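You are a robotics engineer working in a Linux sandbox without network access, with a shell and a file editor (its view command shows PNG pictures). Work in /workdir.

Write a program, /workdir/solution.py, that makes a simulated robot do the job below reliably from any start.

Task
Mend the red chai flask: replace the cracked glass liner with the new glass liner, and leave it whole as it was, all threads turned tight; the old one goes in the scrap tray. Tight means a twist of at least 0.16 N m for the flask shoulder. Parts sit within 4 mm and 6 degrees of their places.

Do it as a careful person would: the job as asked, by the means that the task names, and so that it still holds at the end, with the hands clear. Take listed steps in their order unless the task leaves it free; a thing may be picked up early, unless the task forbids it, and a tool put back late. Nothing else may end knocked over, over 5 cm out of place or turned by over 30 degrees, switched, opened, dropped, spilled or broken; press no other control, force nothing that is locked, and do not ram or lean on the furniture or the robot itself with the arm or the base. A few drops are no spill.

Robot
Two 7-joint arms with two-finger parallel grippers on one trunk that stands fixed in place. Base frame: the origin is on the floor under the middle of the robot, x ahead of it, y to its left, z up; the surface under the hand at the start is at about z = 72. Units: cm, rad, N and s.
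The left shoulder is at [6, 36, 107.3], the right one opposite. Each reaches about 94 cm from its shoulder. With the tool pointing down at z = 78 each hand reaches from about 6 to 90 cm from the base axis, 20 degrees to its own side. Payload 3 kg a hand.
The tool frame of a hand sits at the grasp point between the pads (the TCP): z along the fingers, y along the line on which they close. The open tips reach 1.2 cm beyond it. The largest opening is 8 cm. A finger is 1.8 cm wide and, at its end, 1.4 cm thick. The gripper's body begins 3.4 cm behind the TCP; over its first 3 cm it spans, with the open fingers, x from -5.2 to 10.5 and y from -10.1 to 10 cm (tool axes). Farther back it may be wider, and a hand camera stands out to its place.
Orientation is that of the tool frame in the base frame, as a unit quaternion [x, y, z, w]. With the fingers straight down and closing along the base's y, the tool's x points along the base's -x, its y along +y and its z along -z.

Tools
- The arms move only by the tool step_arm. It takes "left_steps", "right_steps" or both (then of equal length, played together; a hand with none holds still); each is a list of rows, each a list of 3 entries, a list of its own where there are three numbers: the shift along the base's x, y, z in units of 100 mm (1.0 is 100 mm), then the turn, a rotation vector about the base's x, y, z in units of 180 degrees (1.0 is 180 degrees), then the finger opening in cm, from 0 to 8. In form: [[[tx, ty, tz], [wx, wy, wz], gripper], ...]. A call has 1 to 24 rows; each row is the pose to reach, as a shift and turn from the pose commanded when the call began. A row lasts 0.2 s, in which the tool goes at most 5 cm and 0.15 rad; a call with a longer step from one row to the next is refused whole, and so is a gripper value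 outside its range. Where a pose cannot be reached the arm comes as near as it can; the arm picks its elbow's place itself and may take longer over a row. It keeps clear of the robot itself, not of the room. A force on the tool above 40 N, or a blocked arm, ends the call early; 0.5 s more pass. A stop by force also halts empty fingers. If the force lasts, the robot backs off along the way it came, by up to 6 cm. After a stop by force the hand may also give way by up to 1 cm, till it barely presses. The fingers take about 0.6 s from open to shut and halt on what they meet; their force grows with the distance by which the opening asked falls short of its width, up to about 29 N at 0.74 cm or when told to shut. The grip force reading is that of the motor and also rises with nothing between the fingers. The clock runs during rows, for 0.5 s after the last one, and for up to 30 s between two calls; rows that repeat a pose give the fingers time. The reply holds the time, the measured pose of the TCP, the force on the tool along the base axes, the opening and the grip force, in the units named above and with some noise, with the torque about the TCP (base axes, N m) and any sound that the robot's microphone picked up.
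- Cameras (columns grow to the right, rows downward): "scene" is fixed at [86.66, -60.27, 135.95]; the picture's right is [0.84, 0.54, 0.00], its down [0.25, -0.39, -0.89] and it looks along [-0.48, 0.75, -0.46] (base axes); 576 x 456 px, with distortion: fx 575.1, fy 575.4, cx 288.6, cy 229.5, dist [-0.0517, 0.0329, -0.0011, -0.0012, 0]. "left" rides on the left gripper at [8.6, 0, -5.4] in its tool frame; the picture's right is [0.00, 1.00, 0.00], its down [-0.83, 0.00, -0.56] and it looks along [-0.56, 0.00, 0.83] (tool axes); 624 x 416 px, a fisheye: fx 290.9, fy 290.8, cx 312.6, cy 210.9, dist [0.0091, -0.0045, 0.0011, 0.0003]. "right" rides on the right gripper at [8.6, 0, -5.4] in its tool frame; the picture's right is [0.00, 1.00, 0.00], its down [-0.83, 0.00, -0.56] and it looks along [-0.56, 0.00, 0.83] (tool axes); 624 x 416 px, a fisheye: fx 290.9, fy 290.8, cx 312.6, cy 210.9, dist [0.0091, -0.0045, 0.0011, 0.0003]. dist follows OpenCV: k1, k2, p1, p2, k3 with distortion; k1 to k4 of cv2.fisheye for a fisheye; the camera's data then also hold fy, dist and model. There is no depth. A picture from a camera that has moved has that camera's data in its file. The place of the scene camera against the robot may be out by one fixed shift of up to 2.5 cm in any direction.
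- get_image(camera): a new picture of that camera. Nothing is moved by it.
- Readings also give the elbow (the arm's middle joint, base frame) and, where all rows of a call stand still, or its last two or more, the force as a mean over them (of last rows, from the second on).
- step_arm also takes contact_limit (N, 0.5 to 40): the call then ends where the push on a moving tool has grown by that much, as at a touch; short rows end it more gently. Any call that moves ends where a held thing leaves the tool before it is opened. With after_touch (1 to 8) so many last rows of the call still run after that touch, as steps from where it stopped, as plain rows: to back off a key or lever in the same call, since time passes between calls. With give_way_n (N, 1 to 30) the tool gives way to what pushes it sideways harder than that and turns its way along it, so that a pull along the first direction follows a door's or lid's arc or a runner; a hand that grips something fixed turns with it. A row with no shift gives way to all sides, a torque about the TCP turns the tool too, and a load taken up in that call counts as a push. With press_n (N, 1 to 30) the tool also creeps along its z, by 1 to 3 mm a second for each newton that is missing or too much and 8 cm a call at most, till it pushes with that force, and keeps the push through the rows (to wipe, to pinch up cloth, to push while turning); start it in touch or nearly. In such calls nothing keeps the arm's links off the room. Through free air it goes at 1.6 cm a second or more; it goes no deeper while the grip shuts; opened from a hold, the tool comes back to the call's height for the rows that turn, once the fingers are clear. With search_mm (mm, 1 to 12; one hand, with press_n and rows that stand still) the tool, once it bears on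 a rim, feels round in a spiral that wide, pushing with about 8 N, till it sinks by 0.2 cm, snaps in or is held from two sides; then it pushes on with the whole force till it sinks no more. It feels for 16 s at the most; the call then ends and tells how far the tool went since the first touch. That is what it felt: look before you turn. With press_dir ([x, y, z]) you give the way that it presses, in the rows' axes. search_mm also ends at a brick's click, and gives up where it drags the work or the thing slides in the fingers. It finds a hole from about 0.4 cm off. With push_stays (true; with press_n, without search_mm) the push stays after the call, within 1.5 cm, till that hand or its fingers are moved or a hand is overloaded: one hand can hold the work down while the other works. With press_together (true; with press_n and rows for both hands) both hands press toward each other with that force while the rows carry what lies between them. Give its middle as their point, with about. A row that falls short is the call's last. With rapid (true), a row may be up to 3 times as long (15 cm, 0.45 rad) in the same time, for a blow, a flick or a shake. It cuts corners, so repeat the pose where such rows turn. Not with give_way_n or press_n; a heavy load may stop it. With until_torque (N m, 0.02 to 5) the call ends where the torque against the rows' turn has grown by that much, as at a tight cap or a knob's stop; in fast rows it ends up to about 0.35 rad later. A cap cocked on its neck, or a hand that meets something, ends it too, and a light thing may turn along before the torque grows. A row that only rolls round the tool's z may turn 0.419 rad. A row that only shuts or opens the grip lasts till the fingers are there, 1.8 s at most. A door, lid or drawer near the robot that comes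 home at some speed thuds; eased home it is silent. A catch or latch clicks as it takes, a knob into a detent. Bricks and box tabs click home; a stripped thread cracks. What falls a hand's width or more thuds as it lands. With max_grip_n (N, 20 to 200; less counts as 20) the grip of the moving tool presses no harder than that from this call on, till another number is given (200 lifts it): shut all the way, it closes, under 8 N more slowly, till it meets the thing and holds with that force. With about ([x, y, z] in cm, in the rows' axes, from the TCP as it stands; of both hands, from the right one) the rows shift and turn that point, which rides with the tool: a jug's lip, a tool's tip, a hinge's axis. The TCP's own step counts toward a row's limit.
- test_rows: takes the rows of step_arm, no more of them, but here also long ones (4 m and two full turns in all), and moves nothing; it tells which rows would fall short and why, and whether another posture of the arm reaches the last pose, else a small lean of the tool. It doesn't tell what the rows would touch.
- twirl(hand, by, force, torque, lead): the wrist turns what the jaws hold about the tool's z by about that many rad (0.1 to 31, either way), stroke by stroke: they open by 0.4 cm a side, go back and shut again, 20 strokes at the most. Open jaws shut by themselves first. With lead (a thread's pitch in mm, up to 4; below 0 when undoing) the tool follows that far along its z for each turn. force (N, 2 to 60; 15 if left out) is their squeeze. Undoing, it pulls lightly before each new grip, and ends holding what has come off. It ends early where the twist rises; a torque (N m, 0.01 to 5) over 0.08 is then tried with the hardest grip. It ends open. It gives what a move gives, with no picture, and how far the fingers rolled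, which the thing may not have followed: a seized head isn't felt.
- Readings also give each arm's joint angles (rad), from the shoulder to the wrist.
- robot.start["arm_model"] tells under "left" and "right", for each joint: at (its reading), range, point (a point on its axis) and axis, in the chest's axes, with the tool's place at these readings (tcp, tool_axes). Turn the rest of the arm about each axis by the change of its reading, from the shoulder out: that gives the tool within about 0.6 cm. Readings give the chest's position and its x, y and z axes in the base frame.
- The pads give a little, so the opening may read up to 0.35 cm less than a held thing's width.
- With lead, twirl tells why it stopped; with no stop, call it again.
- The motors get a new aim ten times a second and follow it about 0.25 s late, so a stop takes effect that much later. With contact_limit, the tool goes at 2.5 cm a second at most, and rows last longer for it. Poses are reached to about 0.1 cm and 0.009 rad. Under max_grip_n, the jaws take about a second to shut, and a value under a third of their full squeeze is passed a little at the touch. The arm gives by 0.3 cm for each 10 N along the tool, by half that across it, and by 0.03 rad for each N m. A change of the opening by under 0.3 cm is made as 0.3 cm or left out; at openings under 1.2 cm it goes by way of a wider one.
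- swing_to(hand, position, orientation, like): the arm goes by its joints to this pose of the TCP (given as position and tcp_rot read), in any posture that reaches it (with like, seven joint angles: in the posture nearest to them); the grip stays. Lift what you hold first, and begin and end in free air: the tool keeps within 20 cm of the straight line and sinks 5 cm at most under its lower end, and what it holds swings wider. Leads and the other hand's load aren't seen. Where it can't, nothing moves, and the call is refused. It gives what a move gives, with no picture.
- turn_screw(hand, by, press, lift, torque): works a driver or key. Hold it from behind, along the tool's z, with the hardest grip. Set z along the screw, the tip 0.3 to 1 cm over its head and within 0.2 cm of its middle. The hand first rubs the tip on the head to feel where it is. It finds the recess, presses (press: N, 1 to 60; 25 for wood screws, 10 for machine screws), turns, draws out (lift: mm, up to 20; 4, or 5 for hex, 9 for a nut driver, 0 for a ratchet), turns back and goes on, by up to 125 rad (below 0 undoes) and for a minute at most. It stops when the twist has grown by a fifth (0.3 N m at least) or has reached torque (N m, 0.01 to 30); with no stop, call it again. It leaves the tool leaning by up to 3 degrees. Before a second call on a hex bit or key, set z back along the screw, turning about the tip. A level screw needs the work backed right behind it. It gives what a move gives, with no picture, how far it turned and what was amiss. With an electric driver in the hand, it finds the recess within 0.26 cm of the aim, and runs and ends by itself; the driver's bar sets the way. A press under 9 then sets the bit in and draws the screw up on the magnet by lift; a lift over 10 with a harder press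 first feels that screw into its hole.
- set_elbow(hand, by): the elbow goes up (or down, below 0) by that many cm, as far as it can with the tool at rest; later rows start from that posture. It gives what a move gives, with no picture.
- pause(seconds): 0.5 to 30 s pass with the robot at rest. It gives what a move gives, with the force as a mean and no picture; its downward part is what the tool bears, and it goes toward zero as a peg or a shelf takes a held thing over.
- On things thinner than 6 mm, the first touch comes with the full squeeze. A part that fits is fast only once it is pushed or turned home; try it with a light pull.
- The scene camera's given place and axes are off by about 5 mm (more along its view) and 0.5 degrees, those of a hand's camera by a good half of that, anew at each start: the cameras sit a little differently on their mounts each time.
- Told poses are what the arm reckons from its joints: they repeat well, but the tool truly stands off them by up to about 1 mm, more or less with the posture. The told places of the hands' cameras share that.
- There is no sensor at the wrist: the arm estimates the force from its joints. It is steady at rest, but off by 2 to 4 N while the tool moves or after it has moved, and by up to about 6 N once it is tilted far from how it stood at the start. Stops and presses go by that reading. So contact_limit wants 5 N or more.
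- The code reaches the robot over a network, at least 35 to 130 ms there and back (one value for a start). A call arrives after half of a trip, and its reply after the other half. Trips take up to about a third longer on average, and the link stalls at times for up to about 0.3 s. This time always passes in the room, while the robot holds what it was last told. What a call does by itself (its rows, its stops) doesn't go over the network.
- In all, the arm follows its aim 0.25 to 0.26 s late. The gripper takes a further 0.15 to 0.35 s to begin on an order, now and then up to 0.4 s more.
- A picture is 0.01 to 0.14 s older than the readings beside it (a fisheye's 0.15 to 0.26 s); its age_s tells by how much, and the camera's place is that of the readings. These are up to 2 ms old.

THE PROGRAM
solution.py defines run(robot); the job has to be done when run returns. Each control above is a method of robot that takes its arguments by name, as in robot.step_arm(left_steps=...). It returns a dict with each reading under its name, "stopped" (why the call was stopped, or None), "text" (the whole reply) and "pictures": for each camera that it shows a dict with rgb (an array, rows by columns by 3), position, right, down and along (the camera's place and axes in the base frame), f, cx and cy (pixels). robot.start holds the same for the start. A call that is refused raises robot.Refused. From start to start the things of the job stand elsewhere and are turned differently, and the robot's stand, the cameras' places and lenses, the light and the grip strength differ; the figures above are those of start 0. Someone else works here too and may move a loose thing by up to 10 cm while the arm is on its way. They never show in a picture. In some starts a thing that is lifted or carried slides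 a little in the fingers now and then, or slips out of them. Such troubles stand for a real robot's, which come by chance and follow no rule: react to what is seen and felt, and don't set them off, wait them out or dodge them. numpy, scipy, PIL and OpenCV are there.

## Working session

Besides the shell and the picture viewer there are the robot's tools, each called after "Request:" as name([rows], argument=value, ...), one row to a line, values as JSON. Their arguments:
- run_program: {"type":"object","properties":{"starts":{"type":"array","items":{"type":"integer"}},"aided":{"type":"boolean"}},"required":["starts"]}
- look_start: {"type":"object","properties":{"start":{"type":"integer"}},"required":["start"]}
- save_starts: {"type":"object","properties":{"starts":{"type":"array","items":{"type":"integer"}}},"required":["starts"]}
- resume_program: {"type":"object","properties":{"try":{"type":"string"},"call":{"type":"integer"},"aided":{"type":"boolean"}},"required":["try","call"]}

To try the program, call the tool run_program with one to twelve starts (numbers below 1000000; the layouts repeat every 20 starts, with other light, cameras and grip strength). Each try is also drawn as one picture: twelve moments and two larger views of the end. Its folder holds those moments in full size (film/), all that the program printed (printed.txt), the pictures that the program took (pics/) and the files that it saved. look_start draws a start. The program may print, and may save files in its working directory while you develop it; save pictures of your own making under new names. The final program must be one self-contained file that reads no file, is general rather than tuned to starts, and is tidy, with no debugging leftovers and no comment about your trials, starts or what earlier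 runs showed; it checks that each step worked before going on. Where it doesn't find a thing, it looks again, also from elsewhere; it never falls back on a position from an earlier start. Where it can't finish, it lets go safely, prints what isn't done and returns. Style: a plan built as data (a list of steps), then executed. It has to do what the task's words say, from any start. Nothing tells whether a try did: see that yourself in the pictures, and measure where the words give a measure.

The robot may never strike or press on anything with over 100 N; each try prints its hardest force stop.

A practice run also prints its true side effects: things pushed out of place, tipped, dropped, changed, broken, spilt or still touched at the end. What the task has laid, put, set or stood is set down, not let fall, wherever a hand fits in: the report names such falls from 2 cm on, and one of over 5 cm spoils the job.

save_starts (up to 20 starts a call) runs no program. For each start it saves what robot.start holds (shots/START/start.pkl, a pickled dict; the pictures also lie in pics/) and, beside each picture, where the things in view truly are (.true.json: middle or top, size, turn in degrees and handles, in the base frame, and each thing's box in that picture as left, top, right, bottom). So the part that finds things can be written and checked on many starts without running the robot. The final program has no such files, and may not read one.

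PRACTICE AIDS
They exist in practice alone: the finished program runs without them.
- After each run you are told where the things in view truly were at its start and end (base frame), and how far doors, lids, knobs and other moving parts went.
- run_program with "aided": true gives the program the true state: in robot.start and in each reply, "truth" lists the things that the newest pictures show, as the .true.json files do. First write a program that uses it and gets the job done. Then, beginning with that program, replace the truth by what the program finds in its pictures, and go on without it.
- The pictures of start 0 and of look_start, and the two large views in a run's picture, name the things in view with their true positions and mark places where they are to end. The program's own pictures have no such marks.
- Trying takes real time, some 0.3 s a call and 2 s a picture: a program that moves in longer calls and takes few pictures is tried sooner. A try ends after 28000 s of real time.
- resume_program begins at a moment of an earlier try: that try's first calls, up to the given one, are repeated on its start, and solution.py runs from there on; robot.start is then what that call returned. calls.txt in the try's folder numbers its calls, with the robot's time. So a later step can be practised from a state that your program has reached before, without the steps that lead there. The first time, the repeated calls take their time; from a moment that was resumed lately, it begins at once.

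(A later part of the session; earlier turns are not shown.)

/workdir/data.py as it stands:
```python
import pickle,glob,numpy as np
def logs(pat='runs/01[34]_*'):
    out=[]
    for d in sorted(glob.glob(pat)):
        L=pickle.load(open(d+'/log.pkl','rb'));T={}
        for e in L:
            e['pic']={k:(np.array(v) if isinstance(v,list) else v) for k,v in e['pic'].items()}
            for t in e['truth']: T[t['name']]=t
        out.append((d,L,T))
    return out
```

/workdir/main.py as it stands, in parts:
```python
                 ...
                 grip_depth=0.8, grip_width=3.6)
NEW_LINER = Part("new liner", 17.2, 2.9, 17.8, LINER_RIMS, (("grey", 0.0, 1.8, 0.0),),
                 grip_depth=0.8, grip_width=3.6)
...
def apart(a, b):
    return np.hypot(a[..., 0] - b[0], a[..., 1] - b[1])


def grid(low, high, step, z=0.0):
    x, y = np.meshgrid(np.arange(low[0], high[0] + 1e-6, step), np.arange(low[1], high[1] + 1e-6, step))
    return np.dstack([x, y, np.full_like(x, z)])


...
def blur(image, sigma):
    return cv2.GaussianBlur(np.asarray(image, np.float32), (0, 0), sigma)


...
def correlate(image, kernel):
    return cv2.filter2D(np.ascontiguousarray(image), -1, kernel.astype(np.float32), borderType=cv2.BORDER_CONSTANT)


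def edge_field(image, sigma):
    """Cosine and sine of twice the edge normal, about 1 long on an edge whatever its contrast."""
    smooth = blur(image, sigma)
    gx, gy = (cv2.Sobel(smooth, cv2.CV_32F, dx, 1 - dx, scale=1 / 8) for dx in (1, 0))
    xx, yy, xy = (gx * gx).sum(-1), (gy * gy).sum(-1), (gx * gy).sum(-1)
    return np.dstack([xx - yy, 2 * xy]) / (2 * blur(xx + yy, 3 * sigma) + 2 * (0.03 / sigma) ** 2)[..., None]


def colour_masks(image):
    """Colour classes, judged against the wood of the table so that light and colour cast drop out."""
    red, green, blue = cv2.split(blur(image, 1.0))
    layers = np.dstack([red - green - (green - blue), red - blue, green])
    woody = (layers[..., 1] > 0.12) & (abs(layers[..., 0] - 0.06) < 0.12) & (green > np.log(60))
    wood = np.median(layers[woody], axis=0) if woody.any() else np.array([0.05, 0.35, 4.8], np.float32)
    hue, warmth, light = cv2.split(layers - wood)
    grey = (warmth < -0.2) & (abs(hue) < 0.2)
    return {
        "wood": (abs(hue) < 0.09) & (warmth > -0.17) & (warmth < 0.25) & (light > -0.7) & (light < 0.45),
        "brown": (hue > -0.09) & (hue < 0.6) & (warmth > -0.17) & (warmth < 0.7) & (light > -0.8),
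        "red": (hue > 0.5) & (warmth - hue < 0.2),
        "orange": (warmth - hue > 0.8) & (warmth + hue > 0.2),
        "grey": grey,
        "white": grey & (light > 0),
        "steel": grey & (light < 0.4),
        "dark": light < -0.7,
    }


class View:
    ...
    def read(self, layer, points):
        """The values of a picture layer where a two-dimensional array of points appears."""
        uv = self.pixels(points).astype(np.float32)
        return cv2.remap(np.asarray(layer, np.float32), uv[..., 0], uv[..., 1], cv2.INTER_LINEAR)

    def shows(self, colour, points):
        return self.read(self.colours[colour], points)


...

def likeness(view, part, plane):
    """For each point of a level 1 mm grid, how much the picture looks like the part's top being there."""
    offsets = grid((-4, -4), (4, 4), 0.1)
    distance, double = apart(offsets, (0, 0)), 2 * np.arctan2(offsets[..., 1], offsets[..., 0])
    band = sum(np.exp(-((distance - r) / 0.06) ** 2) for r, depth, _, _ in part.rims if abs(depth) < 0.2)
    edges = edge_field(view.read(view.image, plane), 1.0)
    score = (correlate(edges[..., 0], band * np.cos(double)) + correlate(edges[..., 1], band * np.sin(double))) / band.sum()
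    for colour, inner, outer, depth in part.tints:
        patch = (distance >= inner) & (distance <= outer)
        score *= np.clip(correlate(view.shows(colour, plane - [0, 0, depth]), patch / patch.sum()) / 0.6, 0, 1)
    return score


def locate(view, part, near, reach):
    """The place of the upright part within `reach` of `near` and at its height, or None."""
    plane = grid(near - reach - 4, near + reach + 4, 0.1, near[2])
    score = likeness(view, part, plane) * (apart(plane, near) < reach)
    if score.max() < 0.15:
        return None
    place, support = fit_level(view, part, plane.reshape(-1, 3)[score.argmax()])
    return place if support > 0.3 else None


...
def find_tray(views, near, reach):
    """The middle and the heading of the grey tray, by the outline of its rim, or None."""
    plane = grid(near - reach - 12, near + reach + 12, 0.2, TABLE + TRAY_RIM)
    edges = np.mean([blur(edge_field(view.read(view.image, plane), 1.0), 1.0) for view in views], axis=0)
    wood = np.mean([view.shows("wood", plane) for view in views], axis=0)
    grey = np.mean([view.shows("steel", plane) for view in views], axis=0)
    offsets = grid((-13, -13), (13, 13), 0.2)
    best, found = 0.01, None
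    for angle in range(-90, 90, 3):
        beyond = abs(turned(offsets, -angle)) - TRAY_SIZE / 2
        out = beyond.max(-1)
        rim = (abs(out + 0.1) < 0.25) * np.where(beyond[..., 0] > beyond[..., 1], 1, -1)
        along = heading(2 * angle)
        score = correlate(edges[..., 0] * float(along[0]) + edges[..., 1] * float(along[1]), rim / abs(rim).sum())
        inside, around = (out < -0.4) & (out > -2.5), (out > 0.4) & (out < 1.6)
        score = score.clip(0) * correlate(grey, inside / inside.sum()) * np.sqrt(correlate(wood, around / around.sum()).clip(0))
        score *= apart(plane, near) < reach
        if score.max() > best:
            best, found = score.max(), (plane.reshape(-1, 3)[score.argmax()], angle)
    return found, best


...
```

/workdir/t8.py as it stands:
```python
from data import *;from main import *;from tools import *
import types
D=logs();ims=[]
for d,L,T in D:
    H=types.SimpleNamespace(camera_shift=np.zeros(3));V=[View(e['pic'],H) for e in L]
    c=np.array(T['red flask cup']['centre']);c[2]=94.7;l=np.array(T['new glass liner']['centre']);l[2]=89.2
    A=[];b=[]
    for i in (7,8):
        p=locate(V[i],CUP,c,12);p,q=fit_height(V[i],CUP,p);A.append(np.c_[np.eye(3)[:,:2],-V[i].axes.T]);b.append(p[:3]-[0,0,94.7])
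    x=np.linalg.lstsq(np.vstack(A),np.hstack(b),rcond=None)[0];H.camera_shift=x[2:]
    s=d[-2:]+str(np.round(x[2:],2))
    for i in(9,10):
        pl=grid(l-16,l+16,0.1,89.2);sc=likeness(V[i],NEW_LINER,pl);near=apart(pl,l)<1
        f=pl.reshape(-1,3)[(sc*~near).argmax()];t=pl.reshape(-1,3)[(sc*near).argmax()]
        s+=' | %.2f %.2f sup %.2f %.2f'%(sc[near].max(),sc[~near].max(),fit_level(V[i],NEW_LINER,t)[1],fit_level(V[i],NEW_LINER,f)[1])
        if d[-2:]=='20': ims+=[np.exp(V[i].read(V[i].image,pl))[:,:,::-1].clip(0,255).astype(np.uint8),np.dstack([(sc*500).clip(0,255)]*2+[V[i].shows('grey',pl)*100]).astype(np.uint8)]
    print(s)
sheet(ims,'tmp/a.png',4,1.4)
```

View /workdir/tmp/a.png

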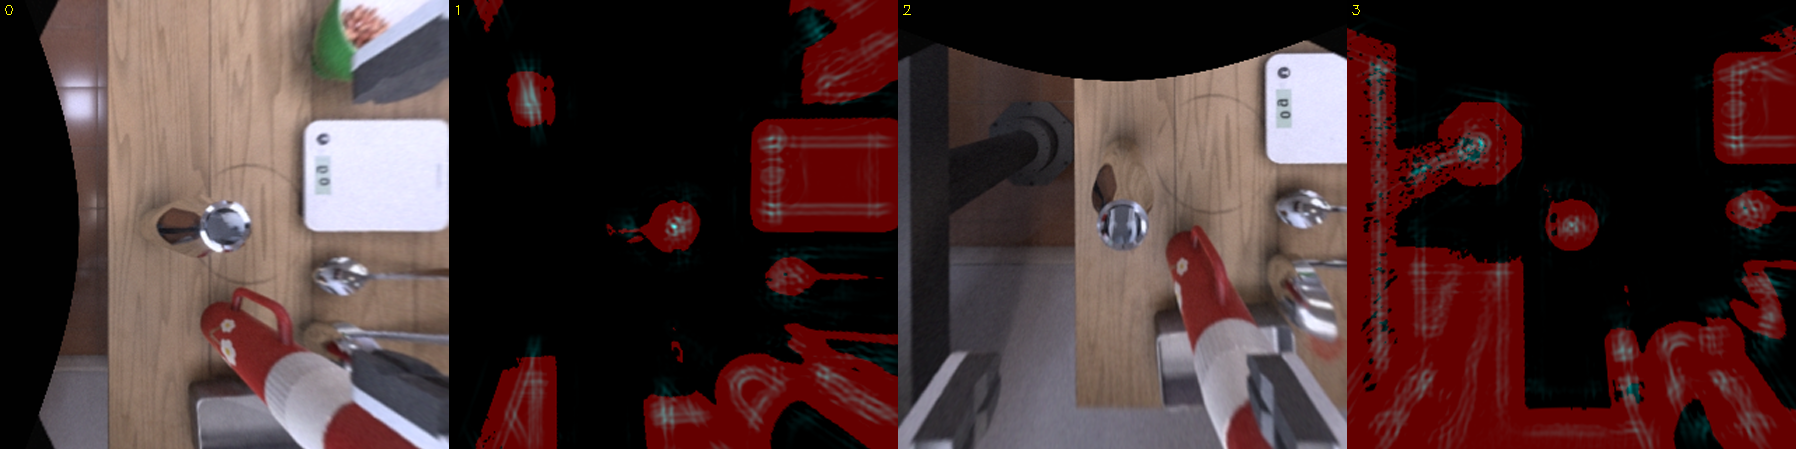

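```bash
cd /workdir && python3 - <<'EOF'
s=open('main.py').read()
a=s.index('def likeness');b=s.index('def locate')
s=s[:a]+'''def likeness(view, part, plane):
    """For each point of a level 1 mm grid, how much the picture looks like the part's top being there."""
    offsets = grid((-4, -4), (4, 4), 0.1)
    distance, angle = apart(offsets, (0, 0)), np.arctan2(offsets[..., 1], offsets[..., 0])
    band = sum(np.exp(-((distance - r) / 0.06) ** 2) for r, depth, _, _ in part.rims if abs(depth) < 0.2)
    cosine, sine = cv2.split(edge_field(view.read(view.image, plane), 1.0))
    score = 0
    for sector in range(5):
        arc = band * ((angle + np.pi) // (0.4 * np.pi) % 5 == sector)
        arc /= arc.sum()
        score += np.sqrt((correlate(cosine, arc * np.cos(2 * angle)) + correlate(sine, arc * np.sin(2 * angle))).clip(0)) / 5
    score = score ** 2
    for colour, inner, outer, depth in part.tints:
        patch = (distance >= inner) & (distance <= outer)
        score *= np.clip(correlate(view.shows(colour, plane - [0, 0, depth]), patch / patch.sum()) / 0.5, 0, 1)
    return score


'''+s[b:]
s=s.replace('(("grey", 0.0, 1.8, 0.0),),','(("grey", 0.0, 1.8, 0.0), ("white", 1.45, 1.8, 0.0)),')
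s=s.replace('2 * (0.03 / sigma) ** 2','2 * (0.04 / sigma) ** 2').replace('best, found = 0.01, None','best, found = 0.07, None')
open('main.py','w').write(s)
EOF
python3 t8.py; python3 t7.py | cut -c1-150
```

```text
20[ 0.13 -0.46  0.47] | 0.44 0.26 sup 0.55 0.21 | 0.21 0.21 sup 0.38 0.25
21[-0.09  0.09  0.39] | 0.59 0.21 sup 0.77 0.24 | 0.50 0.22 sup 0.70 0.23
22[ 0.14 -0.19 -0.33] | 0.51 0.32 sup 0.69 0.34 | 0.41 0.23 sup 0.61 0.27
23[ 0.21 -0.13  0.22] | 0.54 0.19 sup 0.73 0.23 | 0.63 0.29 sup 0.79 0.25
24[-0.34 -0.04  0.09] | 0.39 0.21 sup 0.63 0.28 | 0.35 0.20 sup 0.57 0.29
25[ 0.22 -0.07  0.24] | 0.49 0.25 sup 0.60 0.28 | 0.33 0.21 sup 0.54 0.27
26[ 0.02 -0.27  0.02] | 0.51 0.19 sup 0.63 0.28 | 0.52 0.21 sup 0.63 0.32
27[-0.08  0.16  0.26] | 0.49 0.24 sup 0.62 0.27 | 0.48 0.21 sup 0.63 0.35
28[-0.    0.3   0.06] | 0.48 0.19 sup 0.61 0.29 | 0.37 0.21 sup 0.51 0.24
29[-0.09  0.13 -0.21] | 0.52 0.20 sup 0.72 0.32 | 0.51 0.23 sup 0.68 0.31
30[-0.1   0.06 -0.46] | 0.47 0.20 sup 0.59 0.28 | 0.31 0.24 sup 0.47 0.28
31[ 0.17 -0.01 -0.22] | 0.51 0.20 sup 0.62 0.18 | 0.29 0.21 sup 0.46 0.26
32[ 0.25 -0.09  0.62] | 0.49 0.22 sup 0.58 0.22 | 0.36 0.23 sup 0.57 0.28
20 flask [-1.5 -1. ] l [-0.   -0.12] r [0.04 0.21] liner [-0.   0.1] [0.1  0.15] None handle -91.0 -91.0 false 0.07 tray 0.24 [-0.2 -0.2] 1.0 0.52 [-0
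21 flask [-0.5 -2. ] l [ 0.1  -0.06] r [0.06 0.05] liner [ 0.1 -0.1] [ 0.14 -0.  ] [0.04 0.09] handle -90.0 -90.0 false 0.07 tray 0.20 [-0.3 -0.3] 1.0
22 flask [-0.5 -2. ] l [-0.03 -0.03] r [0.08 0.  ] liner [-0.1  0. ] [0.14 0.09] [-0.17  0.03] handle -90.0 -90.0 false 0.07 tray 0.28 [-0.2 -0.3] -1.
23 flask [-1.  1.] l [ 0.05 -0.21] r [0.05 0.01] liner [0.3 0. ] [0.06 0.09] [0.08 0.06] handle -90.0 -90.0 false 0.07 tray 0.25 [-0.1 -0.2] -1.0 0.42
24 flask [-0.5 -2.5] l [0.03 0.11] r [-0.04 -0.12] liner [-0.1 -0.1] [-0.06 -0.06] [-0.06 -0.04] handle -90.0 -90.0 false 0.07 tray 0.19 [-0.3 -0.3] 0
25 flask [-0.5 -2.5] l [-0.07 -0.02] r [-0.06  0.04] liner [-0.2  0. ] [-0.09  0.13] [-0.07 -0.11] handle -91.0 -91.0 false 0.07 tray 0.19 [-0.2 -0.1]
26 flask [ 0.  -2.5] l [ 0.03 -0.01] r [ 0.06 -0.05] liner [0.1 0.1] [ 0.1  -0.02] [0.11 0.04] handle -89.0 -89.0 false 0.07 tray 0.26 [0.1 0. ] -1.0 
27 flask [-1.5  1.5] l [ 0.06 -0.07] r [ 0.05 -0.04] liner [-0.1 -0.2] [-0.08  0.08] [-0.01  0.06] handle -90.0 -90.0 false 0.07 tray 0.29 [-0.1 -0.2]
28 flask [-1.  -2.5] l [-0.02  0.03] r [-0.05  0.09] liner [-0.2 -0.1] [0.03 0.06] [-0.05 -0.  ] handle -90.0 -90.0 false 0.07 tray 0.21 [-0.  -0.1] 0
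29 flask [-2.  -0.5] l [-0.06 -0.06] r [ 0.19 -0.03] liner [-0.  -0.2] [0.33 0.02] [0.16 0.13] handle -91.0 -91.0 false 0.07 tray 0.18 [-0.4 -0.4] -1.
30 flask [ 0.  -2.5] l [ 0.   -0.07] r [ 0.15 -0.09] liner [ 0.1 -0.2] [ 0.16 -0.04] [ 0.11 -0.05] handle -90.0 -90.0 false 0.07 tray 0.29 [-0.1 -0.3]
31 flask [-1.  -2.5] l [0.06 0.02] r [-0.01 -0.11] liner [-0.2 -0.1] [-0.04  0.04] [-0.06 -0.01] handle -89.0 -89.0 false 0.07 tray 0.27 [-0.2 -0.2] 0
32 flask [-1. -2.] l [0.09 0.05] r [-0.09  0.04] liner [-0.   0.1] [-0.2   0.03] [-0.09 -0.  ] handle -90.0 -90.0 false 0.07 tray 0.27 [-0.2 -0.1] 0.0
```

```bash
cd /workdir && cp main.py tmp/m0.py && for v in A B C; do cp tmp/m0.py main.py; python3 - $v <<'EOF'
import sys
s=open('main.py').read()
s=s.replace('''        "dark": light < -0.7,''','''        "dark": light < -0.7,
        "glint": blue > blur(blue, 7) + 0.06,
        "shade": blue < blur(blue, 7) - 0.03,''')
T={'A':'(("grey", 0.0, 1.8, 0.0), ("glint", 1.45, 1.8, 0.0), ("shade", 0.9, 1.25, 0.0), ("shade", 2.0, 2.3, 0.0)),',
'B':'(("grey", 0.0, 1.8, 0.0), ("white", 1.45, 1.8, 0.0), ("glint", 1.45, 1.8, 0.0), ("shade", 2.0, 2.3, 0.0)),',
'C':'(("steel", 0.0, 1.25, 0.0), ("white", 1.45, 1.8, 0.0), ("glint", 1.45, 1.8, 0.0), ("shade", 0.9, 1.25, 0.0), ("shade", 2.0, 2.3, 0.0)),'}[sys.argv[1]]
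s=s.replace('(("grey", 0.0, 1.8, 0.0), ("white", 1.45, 1.8, 0.0)),',T).replace('patch / patch.sum()) / 0.5','patch / patch.sum()) / 0.65')
open('main.py','w').write(s)
EOF
cp main.py tmp/m$v.py; python3 t8.py | sed 's/\[.*\]//; s/sup [0-9. -]*//g' | tr '\n' ' '; echo; echo; done
```

```text
20 | 0.38 0.06 | 0.14 0.11  21 | 0.40 0.11 | 0.49 0.11  22 | 0.47 0.06 | 0.22 0.10  23 | 0.46 0.07 | 0.63 0.09  24 | 0.24 0.08 | 0.22 0.13  25 | 0.34 0.05 | 0.26 0.09  26 | 0.37 0.06 | 0.39 0.11  27 | 0.34 0.07 | 0.39 0.10  28 | 0.39 0.05 | 0.24 0.11  29 | 0.31 0.07 | 0.38 0.09  30 | 0.39 0.08 | 0.27 0.14  31 | 0.35 0.12 | 0.24 0.12  32 | 0.37 0.06 | 0.28 0.13  

20 | 0.38 0.10 | 0.10 0.12  21 | 0.42 0.11 | 0.50 0.07  22 | 0.51 0.13 | 0.30 0.21  23 | 0.46 0.11 | 0.63 0.22  24 | 0.26 0.11 | 0.18 0.08  25 | 0.35 0.15 | 0.20 0.18  26 | 0.37 0.12 | 0.48 0.21  27 | 0.36 0.10 | 0.42 0.15  28 | 0.45 0.09 | 0.26 0.20  29 | 0.39 0.13 | 0.40 0.17  30 | 0.38 0.09 | 0.24 0.18  31 | 0.32 0.13 | 0.17 0.14  32 | 0.31 0.09 | 0.27 0.12  

20 | 0.34 0.03 | 0.08 0.05  21 | 0.40 0.06 | 0.49 0.05  22 | 0.47 0.04 | 0.22 0.06  23 | 0.46 0.04 | 0.63 0.05  24 | 0.22 0.04 | 0.17 0.04  25 | 0.33 0.03 | 0.18 0.04  26 | 0.37 0.04 | 0.36 0.05  27 | 0.34 0.03 | 0.37 0.04  28 | 0.39 0.03 | 0.21 0.04  29 | 0.30 0.04 | 0.30 0.05  30 | 0.37 0.03 | 0.19 0.07  31 | 0.32 0.07 | 0.15 0.04  32 | 0.31 0.03 | 0.19 0.06  
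```

```bash
cd /workdir && ls && ls runs && cat main.py
```

```text
cam.py
data.py
e1.py
e10.py
e2.py
e3.py
e4.py
e5.py
e6.py
e7.py
e8.py
e9.py
kin.py
kit.py
main.py
mk.sh
pics
runs
shots
solution.py
start0
t1.py
t2.py
t3.py
t4.py
t5.py
t6.py
t7.py
t8.py
tmp
tools.py
v1.py
002_start1
003_start0
004_start0
005_start15
006_start15
007_start15
008_start4
009_start15
010_start15
011_start15
013_start20
014_start21
014_start22
014_start23
014_start24
014_start25
014_start26
014_start27
014_start28
014_start29
014_start30
014_start31
014_start32
"""Mend the chai flask: swap its cracked glass liner for the new one and close it up again.

The right hand steadies the flask by its handle and carries the new liner; the left hand does the rest.
Every part is round, so each is found as a set of circles in the pictures of the hand cameras.
Units are cm, degrees and N. A pose is (x, y, z, yaw, pitch); a part's place is the middle of its top rim.
"""
from dataclasses import dataclass

import cv2
import numpy as np
from scipy.spatial.transform import Rotation

TABLE = 72.0
OPEN = 8.0
LOOK_HEIGHT = 8.3           # of the grasp point over a part that is being measured
TRAVEL_Z = 98.5             # empty fingers pass over everything at this height
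TRAY_SIZE = np.array([20.0, 11.0])
TRAY_RIM, TRAY_FLOOR = 3.5, 0.4
HANDLE_REACH, HANDLE_HEIGHT, HANDLE_WIDTH = 6.8, 7.3, 1.15
HOLD_PITCH = 10.0
THREAD_PITCH_MM, THREAD_LENGTH = 4, 0.8
TIGHT_TORQUE = 0.28


@dataclass(frozen=True)
class Part:
    name: str
    height: float           # from its foot to its top rim
    radius: float
    seat: float             # height of its top rim over the table in the whole flask
    rims: tuple             # circular edges: radius, depth under the top, visible arc (0 faces the camera)
    tints: tuple            # colour, inner and outer radius, depth under the top
    grip_depth: float = 0.0
    grip_width: float = 0.0
    squeeze_to: float = 0.0
    knob: float = 0.0       # what stands above the top rim


LINER_RIMS = ((1.35, 0.02, 0, 360), (1.9, 0.05, 0, 360))
CASING = Part("casing", 14.0, 3.6, 14.0,
              ((3.12, 0.0, -100, 100), (3.42, 0.0, 0, 360)), (("red", 3.1, 3.4, 0.0),))
CUP = Part("cup", 5.9, 3.1, 22.7,
           ((2.84, 0.0, 0, 360), (3.12, 0.38, -120, 120), (3.12, 6.0, -50, 50)), (("red", 0.0, 1.0, 5.2),),
           grip_depth=2.4, grip_width=6.2)
SHOULDER = Part("shoulder", 7.4, 3.7, 20.0,
                ((1.8, 0.0, -110, 110), (2.8, 0.15, 0, 360), (1.25, -1.65, 70, 290)),
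                (("red", 0.0, 0.9, -1.2), ("grey", 2.0, 2.6, 0.0)),
                grip_depth=1.1, grip_width=5.5, knob=1.9)
RING = Part("seal ring", 1.3, 2.2, 18.2,
            ((1.27, 0.0, 0, 360), (2.22, 0.0, 0, 360), (2.22, 1.3, -60, 60)), (("orange", 1.4, 2.1, 0.0),),
            grip_depth=0.1, grip_width=4.3, squeeze_to=4.05)
OLD_LINER = Part("cracked liner", 17.2, 2.9, 17.8, LINER_RIMS, (("dark", 0.0, 1.2, 0.0),),
                 grip_depth=0.8, grip_width=3.6)
NEW_LINER = Part("new liner", 17.2, 2.9, 17.8, LINER_RIMS, (("steel", 0.0, 1.25, 0.0), ("white", 1.45, 1.8, 0.0), ("glint", 1.45, 1.8, 0.0), ("shade", 0.9, 1.25, 0.0), ("shade", 2.0, 2.3, 0.0)),
                 grip_depth=0.8, grip_width=3.6)


class Failure(Exception):
    """A step cannot be finished."""


class Dropped(Failure):
    """The held part has left the fingers."""


def heading(angle):
    return np.array([np.cos(np.radians(angle)), np.sin(np.radians(angle))])


def turned(offsets, angle):
    """Level offsets, turned about the vertical."""
    return offsets[..., :1] * heading(angle) + offsets[..., 1:2] * heading(angle + 90)


def apart(a, b):
    return np.hypot(a[..., 0] - b[0], a[..., 1] - b[1])


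def grid(low, high, step, z=0.0):
    x, y = np.meshgrid(np.arange(low[0], high[0] + 1e-6, step), np.arange(low[1], high[1] + 1e-6, step))
    return np.dstack([x, y, np.full_like(x, z)])


# ---------------------------------------------------------------- pictures

def blur(image, sigma):
    return cv2.GaussianBlur(np.asarray(image, np.float32), (0, 0), sigma)


def grow(image, cells):
    return cv2.dilate(image, cv2.getStructuringElement(cv2.MORPH_ELLIPSE, (2 * int(cells) + 1,) * 2))


def correlate(image, kernel):
    return cv2.filter2D(np.ascontiguousarray(image), -1, kernel.astype(np.float32), borderType=cv2.BORDER_CONSTANT)


def edge_field(image, sigma):
    """Cosine and sine of twice the edge normal, about 1 long on an edge whatever its contrast."""
    smooth = blur(image, sigma)
    gx, gy = (cv2.Sobel(smooth, cv2.CV_32F, dx, 1 - dx, scale=1 / 8) for dx in (1, 0))
    xx, yy, xy = (gx * gx).sum(-1), (gy * gy).sum(-1), (gx * gy).sum(-1)
    return np.dstack([xx - yy, 2 * xy]) / (2 * blur(xx + yy, 3 * sigma) + 2 * (0.04 / sigma) ** 2)[..., None]


def colour_masks(image):
    """Colour classes, judged against the wood of the table so that light and colour cast drop out."""
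    red, green, blue = cv2.split(blur(image, 1.0))
    layers = np.dstack([red - green - (green - blue), red - blue, green])
    woody = (layers[..., 1] > 0.12) & (abs(layers[..., 0] - 0.06) < 0.12) & (green > np.log(60))
    wood = np.median(layers[woody], axis=0) if woody.any() else np.array([0.05, 0.35, 4.8], np.float32)
    hue, warmth, light = cv2.split(layers - wood)
    grey = (warmth < -0.2) & (abs(hue) < 0.2)
    return {
        "wood": (abs(hue) < 0.09) & (warmth > -0.17) & (warmth < 0.25) & (light > -0.7) & (light < 0.45),
        "brown": (hue > -0.09) & (hue < 0.6) & (warmth > -0.17) & (warmth < 0.7) & (light > -0.8),
        "red": (hue > 0.5) & (warmth - hue < 0.2),
        "orange": (warmth - hue > 0.8) & (warmth + hue > 0.2),
        "grey": grey,
        "white": grey & (light > 0),
        "steel": grey & (light < 0.4),
        "dark": light < -0.7,
        "glint": blue > blur(blue, 7) + 0.06,
        "shade": blue < blur(blue, 7) - 0.03,
    }


class View:
    """A picture of a hand camera, with the camera's place corrected by its hand's calibration."""

    def __init__(self, picture, hand):
        self.hand = hand
        self.axes = np.array([picture[key] for key in ("right", "down", "along")], float)
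        self.told_place = np.array(picture["position"], float)
        self.focal = np.array([picture["f"], picture["fy"]])
        self.middle = np.array([picture["cx"], picture["cy"]])
        self.bend = [*picture["dist"][::-1], 1]
        self.image = np.log(np.asarray(picture["rgb"], np.float32) + 6)
        self.edges = edge_field(self.image, 0.9)
        self.colours = colour_masks(self.image)

    @property
    def eye(self):
        return self.told_place + self.hand.camera_shift @ self.axes

    def pixels(self, points):
        p = (points - self.eye) @ self.axes.T
        r = np.hypot(p[..., 0], p[..., 1]) + 1e-9
        angle = np.arctan2(r, p[..., 2])
        scale = angle * np.polyval(self.bend, angle * angle) / r
        return p[..., :2] * scale[..., None] * self.focal + self.middle

    def read(self, layer, points):
        """The values of a picture layer where a two-dimensional array of points appears."""
        uv = self.pixels(points).astype(np.float32)
        return cv2.remap(np.asarray(layer, np.float32), uv[..., 0], uv[..., 1], cv2.INTER_LINEAR)

    def shows(self, colour, points):
        return self.read(self.colours[colour], points)


def rim_support(view, part, poses):
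    """How well the part's rims lie on edges, for rows of x, y, z and the lean toward x and y."""
    axis = np.column_stack([poses[:, 3:], np.ones(len(poses))])
    axis /= np.linalg.norm(axis, axis=1, keepdims=True)
    toward = view.eye - poses[:, :3]
    toward -= axis * (toward * axis).sum(1, keepdims=True)
    toward /= np.linalg.norm(toward, axis=1, keepdims=True)
    radius, depth, angle = np.array([(r, d, a) for r, d, first, last in part.rims
                                     for a in np.radians(np.arange(first + 3, last, 6))]).T[..., None]
    outward = np.cos(angle) * toward[:, None] + np.sin(angle) * np.cross(axis, toward)[:, None]
    points = poses[:, None, :3] - depth * axis[:, None] + radius * outward
    du, dv = np.moveaxis(view.pixels(points + 0.05 * np.cross(axis[:, None], outward)) - view.pixels(points), -1, 0)
    edges = view.read(view.edges, points)
    return ((edges[..., 0] * (dv * dv - du * du) - edges[..., 1] * 2 * du * dv) / (du * du + dv * dv + 1e-12)).mean(1)


def fit(view, part, start, spread):
    """The pose near `start` that the rims support best, and that support. Rows of `spread` span the search."""
    rng = np.random.default_rng(0)
    pose, spread = np.pad(start, (0, 5 - len(start))), np.array(spread, float)
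    for count in (1500,) + (240,) * 9:
        trials = pose + rng.standard_normal((count, len(spread))) @ spread
        trials[0] = pose
        best = trials[np.argsort(-rim_support(view, part, trials))[:20]]
        pose = best[0] if count > 240 else best[:8].mean(0)
        spread = (best - pose) / 4
    return pose, rim_support(view, part, pose[None])[0]


def fit_level(view, part, place):
    pose, support = fit(view, part, place, np.eye(5)[:2] * 0.15)
    return pose[:3], support


def fit_height(view, part, place):
    """Like fit_level, but the part's size in the picture tells its height as well."""
    ray = (place - view.eye) / np.linalg.norm(place - view.eye)
    pose, support = fit(view, part, place, np.vstack([np.eye(5)[:2] * 0.12, np.r_[0.6 * ray, 0, 0]]))
    return pose[:3], support


def likeness(view, part, plane):
    """For each point of a level 1 mm grid, how much the picture looks like the part's top being there."""
    offsets = grid((-4, -4), (4, 4), 0.1)
    distance, angle = apart(offsets, (0, 0)), np.arctan2(offsets[..., 1], offsets[..., 0])
    band = sum(np.exp(-((distance - r) / 0.06) ** 2) for r, depth, _, _ in part.rims if abs(depth) < 0.2)
    cosine, sine = cv2.split(edge_field(view.read(view.image, plane), 1.0))
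    score = 0
    for sector in range(5):
        arc = band * ((angle + np.pi) // (0.4 * np.pi) % 5 == sector)
        arc /= arc.sum()
        score += np.sqrt((correlate(cosine, arc * np.cos(2 * angle)) + correlate(sine, arc * np.sin(2 * angle))).clip(0)) / 5
    score = score ** 2
    for colour, inner, outer, depth in part.tints:
        patch = (distance >= inner) & (distance <= outer)
        score *= np.clip(correlate(view.shows(colour, plane - [0, 0, depth]), patch / patch.sum()) / 0.65, 0, 1)
    return score


def locate(view, part, near, reach):
    """The place of the upright part within `reach` of `near` and at its height, or None."""
    plane = grid(near - reach - 4, near + reach + 4, 0.1, near[2])
    score = likeness(view, part, plane) * (apart(plane, near) < reach)
    if score.max() < 0.15:
        return None
    place, support = fit_level(view, part, plane.reshape(-1, 3)[score.argmax()])
    return place if support > 0.3 else None


def spot_in_views(views, part, near, reach):
    """The rough place on which several views agree, or None."""
    plane = grid(near - reach, near + reach, 0.1, near[2])
    score = blur(sum(grow(np.maximum(likeness(view, part, plane), 0), 4) for view in views), 3)
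    return plane.reshape(-1, 3)[score.argmax()] if score.max() > 0.1 * len(views) + 0.2 else None


def find_flask(views):
    """The rough place of the cup, as the top of a red column with a white collar, or None."""
    stripes = (("red", 3), ("red", 7), ("red", 11), ("white", 14.5), ("red", 19), ("red", 21.5))
    score = blur(np.mean([view.shows(colour, CELLS + [0, 0, z]) for view in views for colour, z in stripes], 0), 2)
    return CELLS.reshape(-1, 3)[score.argmax()] + [0, 0, CUP.seat] if score.max() > 0.35 else None


def find_handle(views, axis):
    """The direction in which the red handle stands off the flask's axis, or None."""
    reach, height = np.array([(4.8, 11.0), (5.6, 11.0), (6.4, 10.6), (7.0, 9.5), (7.0, 8.0), (7.0, 6.5), (7.0, 5.0)]).T
    angles = np.arange(-180.0, 180.0)
    score = np.zeros(len(angles))
    for sideways, weight in ((-1.3, -1), (-0.3, 1), (0, 1), (0.3, 1), (1.3, -1)):
        level = np.array([turned(np.column_stack([reach, np.full_like(reach, sideways)]), a) for a in angles])
        points = np.dstack([level + axis[:2], np.tile(TABLE + height, (len(angles), 1))])
        for view in views:
            eye = view.eye[:2] - axis[:2]
            beside_body = abs(level @ [eye[1], -eye[0]]) > (CASING.radius + 0.4) * apart(level, eye)
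            score += weight * (view.shows("red", points) * beside_body).mean(1)
    score = sum(np.roll(score, k) for k in range(-3, 4)) / 7
    return angles[score.argmax()] if score.max() > 0.8 else None


def find_tray(views, near, reach):
    """The middle and the heading of the grey tray, by the outline of its rim, or None."""
    plane = grid(near - reach - 12, near + reach + 12, 0.2, TABLE + TRAY_RIM)
    edges = np.mean([blur(edge_field(view.read(view.image, plane), 1.0), 1.0) for view in views], axis=0)
    wood = np.mean([view.shows("wood", plane) for view in views], axis=0)
    grey = np.mean([view.shows("steel", plane) for view in views], axis=0)
    offsets = grid((-13, -13), (13, 13), 0.2)
    best, found = 0.07, None
    for angle in range(-90, 90, 3):
        beyond = abs(turned(offsets, -angle)) - TRAY_SIZE / 2
        out = beyond.max(-1)
        rim = (abs(out + 0.1) < 0.25) * np.where(beyond[..., 0] > beyond[..., 1], 1, -1)
        along = heading(2 * angle)
        score = correlate(edges[..., 0] * float(along[0]) + edges[..., 1] * float(along[1]), rim / abs(rim).sum())
        inside, around = (out < -0.4) & (out > -2.5), (out > 0.4) & (out < 1.6)
        score = score.clip(0) * correlate(grey, inside / inside.sum()) * np.sqrt(correlate(wood, around / around.sum()).clip(0))
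        score *= apart(plane, near) < reach
        if score.max() > best:
            best, found = score.max(), (plane.reshape(-1, 3)[score.argmax()], angle)
    return found, best


# ---------------------------------------------------------------- the table

CELL = 0.5
CELLS = grid((10, -70), (105, 60), CELL, TABLE)


def at_cells(layer, points):
    index = np.rint((points[..., :2] - CELLS[0, 0, :2]) / CELL).astype(int)
    return layer[index[..., 1].clip(0, len(layer) - 1), index[..., 0].clip(0, layer.shape[1] - 1)]


def box_cells(middle, angle, size):
    return (abs(turned(CELLS[..., :2] - middle[:2], -angle)) < np.array(size) / 2).all(-1)


def map_table(views, movable):
    """The bare wood and the clutter on the table; the cells under the `movable` things count as bare."""
    def votes(colour, height):
        return sum(view.shows(colour, CELLS + [0, 0, height]) for view in views)

    bare = ((votes("wood", 0) > 2.5) | movable).astype(np.uint8)
    outlines, _ = cv2.findContours(cv2.morphologyEx(bare, cv2.MORPH_OPEN, np.ones((5, 5))),
                                   cv2.RETR_EXTERNAL, cv2.CHAIN_APPROX_SIMPLE)
    top = cv2.fillConvexPoly(np.zeros_like(bare), cv2.convexHull(max(outlines, key=cv2.contourArea)), 1)
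    inland = cv2.distanceTransform(top, cv2.DIST_L2, 5) * CELL
    clutter = ((votes("brown", 0) < 2.5) & (inland > 2)) | ((votes("brown", 6) < 1.5) & (inland > 6))
    return (bare & top) > 0, clutter & ~movable


def hand_outline(hand, places, yaws, load):
    """The underside of the hand and its load at these places: pairs of points and height over the grasp point."""
    def patch(low, high):
        return grid(low, high, 1.0).reshape(-1, 3)[:, :2]

    def disc(radius):
        points = patch((-radius, -radius), (radius, radius))
        return np.vstack([points[apart(points, (0, 0)) < radius], [radius * heading(a) for a in range(0, 360, 20)]])

    def placed(offsets):
        return places[:, None] + np.einsum("nk,kim->mni", offsets, [heading(yaws), heading(yaws + 90)])

    back = hand.shoulder - places
    wrists = places + 9 * back / np.linalg.norm(back, axis=1, keepdims=True)
    outline = [(placed(patch((-10.5, -10), (5.5, 10))), 3.4), (placed(patch((-1, -6.5), (1, 6.5))), -1.2),
               (wrists[:, None] + disc(6), 14.0)]
    if load:
        outline.append((places[:, None] + disc(load.radius), load.grip_depth - load.height))
    return outline


def lowest_pass(heights, outline, gap):
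    """The lowest height of the grasp point at which the outline keeps `gap` sideways from all that stands there."""
    tops = np.where(heights > 0, heights + 1.0, -10).astype(np.float32)
    tops = grow(tops, gap / CELL)
    return TABLE + np.max([at_cells(tops, points).max(1) - level for points, level in outline], axis=0)


def elbow_room(heights, outline, z):
    """The widest gap, up to 4 cm, that the outline keeps from everything with the grasp point at height z."""
    return sum(0.5 * (lowest_pass(heights, outline, gap) <= z) for gap in np.arange(0.5, 4.1, 0.5))


# ---------------------------------------------------------------- the hands

def attitude(yaw, pitch):
    """The fingers point `pitch` below level; when they point down at yaw 0, the camera is on the robot's side."""
    out, (c, s) = heading(yaw), heading(pitch)
    x, z = np.array([*(-out * s), c]), np.array([*(-out * c), -s])
    return Rotation.from_matrix(np.column_stack([x, np.cross(z, x), z]))


class Hand:
    def __init__(self, robot, readings, side):
        self.robot, self.readings, self.side = robot, readings, side
        self.sign = 1 if side == "left" else -1
        self.shoulder = np.array([6.0, 36.0 * self.sign])
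        self.yaws = self.sign * np.arange(-180.0, 46.0, 15.0)
        self.opening = OPEN
        self.camera_shift = np.zeros(3)
        self.load = None

    @property
    def position(self):
        return np.array(self.readings[f"{self.side}_position"], float)

    @property
    def rotation(self):
        return Rotation.from_quat(self.readings[f"{self.side}_tcp_rot"])

    @property
    def width(self):
        return self.readings[f"{self.side}_gripper_width"]

    @property
    def pose(self):
        x, y, z = self.rotation.as_matrix().T
        joints = np.degrees(self.readings[f"{self.side}_joint angles"])
        wound = self.sign * (joints[6] - joints[0] - joints[2])
        yaw = wound + (np.degrees(np.arctan2(-y[0], y[1])) - wound + 180) % 360 - 180
        return np.array([*self.position, yaw, np.degrees(np.arctan2(-z[2], x[2]))])

    def call(self, control, **arguments):
        """Use a control and return why it stopped early, or an empty string."""
        reply = getattr(self.robot, control)(**arguments)
        self.readings.update(reply)
        stopped = reply["stopped"] or ""
        if self.load and "left the tool" in stopped:
            raise Dropped(f"the {self.load.name} slipped out of the fingers")
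        return stopped

    def follow(self, path, step=3.5, touch=None):
        """Go through the poses of `path`, by at most `step` a row. False if a touch of `touch` N or a block ended it."""
        path = np.vstack([self.pose, path])
        legs = np.diff(path, axis=0)
        marks = np.r_[0, np.cumsum(np.maximum(np.linalg.norm(legs[:, :3], axis=1) / step,
                                              np.linalg.norm(legs[:, 3:], axis=1) / 7.0) + 1e-6)]
        paces = np.ones(int(marks[-1]) + 2)
        paces[[0, -1]] = 0.5
        poses = np.column_stack([np.interp(np.cumsum(paces) / paces.sum() * marks[-1], marks, c) for c in path.T])
        for first in range(0, len(poses), 24):
            rows = [[list((pose[:3] - self.position) / 10),
                     list((attitude(*pose[3:]) * self.rotation.inv()).as_rotvec() / np.pi), self.opening]
                    for pose in poses[first:first + 24]]
            if self.call("step_arm", **{f"{self.side}_steps": rows}, **({"contact_limit": touch} if touch else {})):
                return False
        return True

    def move(self, pose, step=3.5, touch=None):
        return self.follow([np.r_[pose, self.pose[len(pose):]]], step, touch)

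    def move_z(self, z, step=3.5, touch=None):
        return self.move([*self.position[:2], z], step, touch)

    def travel(self, place, yaw):
        """Take the empty hand, pointing down, over everything to a place."""
        goal, start = np.array([*place, yaw, 90.0]), self.pose
        path = [goal]
        if apart(start, goal) > 2 or abs(start[3] - yaw) > 10:
            path = [np.r_[end[:2], max(end[2], TRAVEL_Z), end[3:]] for end in (start, goal)]
            if start[2] < TRAVEL_Z - 1:
                self.follow(path[:1])
        arrived = self.follow(path)
        if path[-1][2] > goal[2]:
            arrived = arrived and self.move(goal, step=2.5)
        if not arrived or np.linalg.norm(self.position - place) > 1:
            raise Failure(f"the {self.side} hand cannot get to {np.round(place, 1)}")

    def rest(self):
        self.travel([44, 36 * self.sign, 108], 0)

    def grip(self, opening):
        self.opening = opening
        self.call("step_arm", **{f"{self.side}_steps": [[[0, 0, 0], [0, 0, 0], opening]] * 2})

    def release(self):
        self.load = None
        self.grip(OPEN)

    def twirl(self, **arguments):
        load, self.load = self.load, None
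        stopped = self.call("twirl", hand=self.side, **arguments)
        self.opening = OPEN
        return stopped

    def look(self):
        return View(self.robot.get_image(camera=self.side)["pictures"][self.side], self)
```

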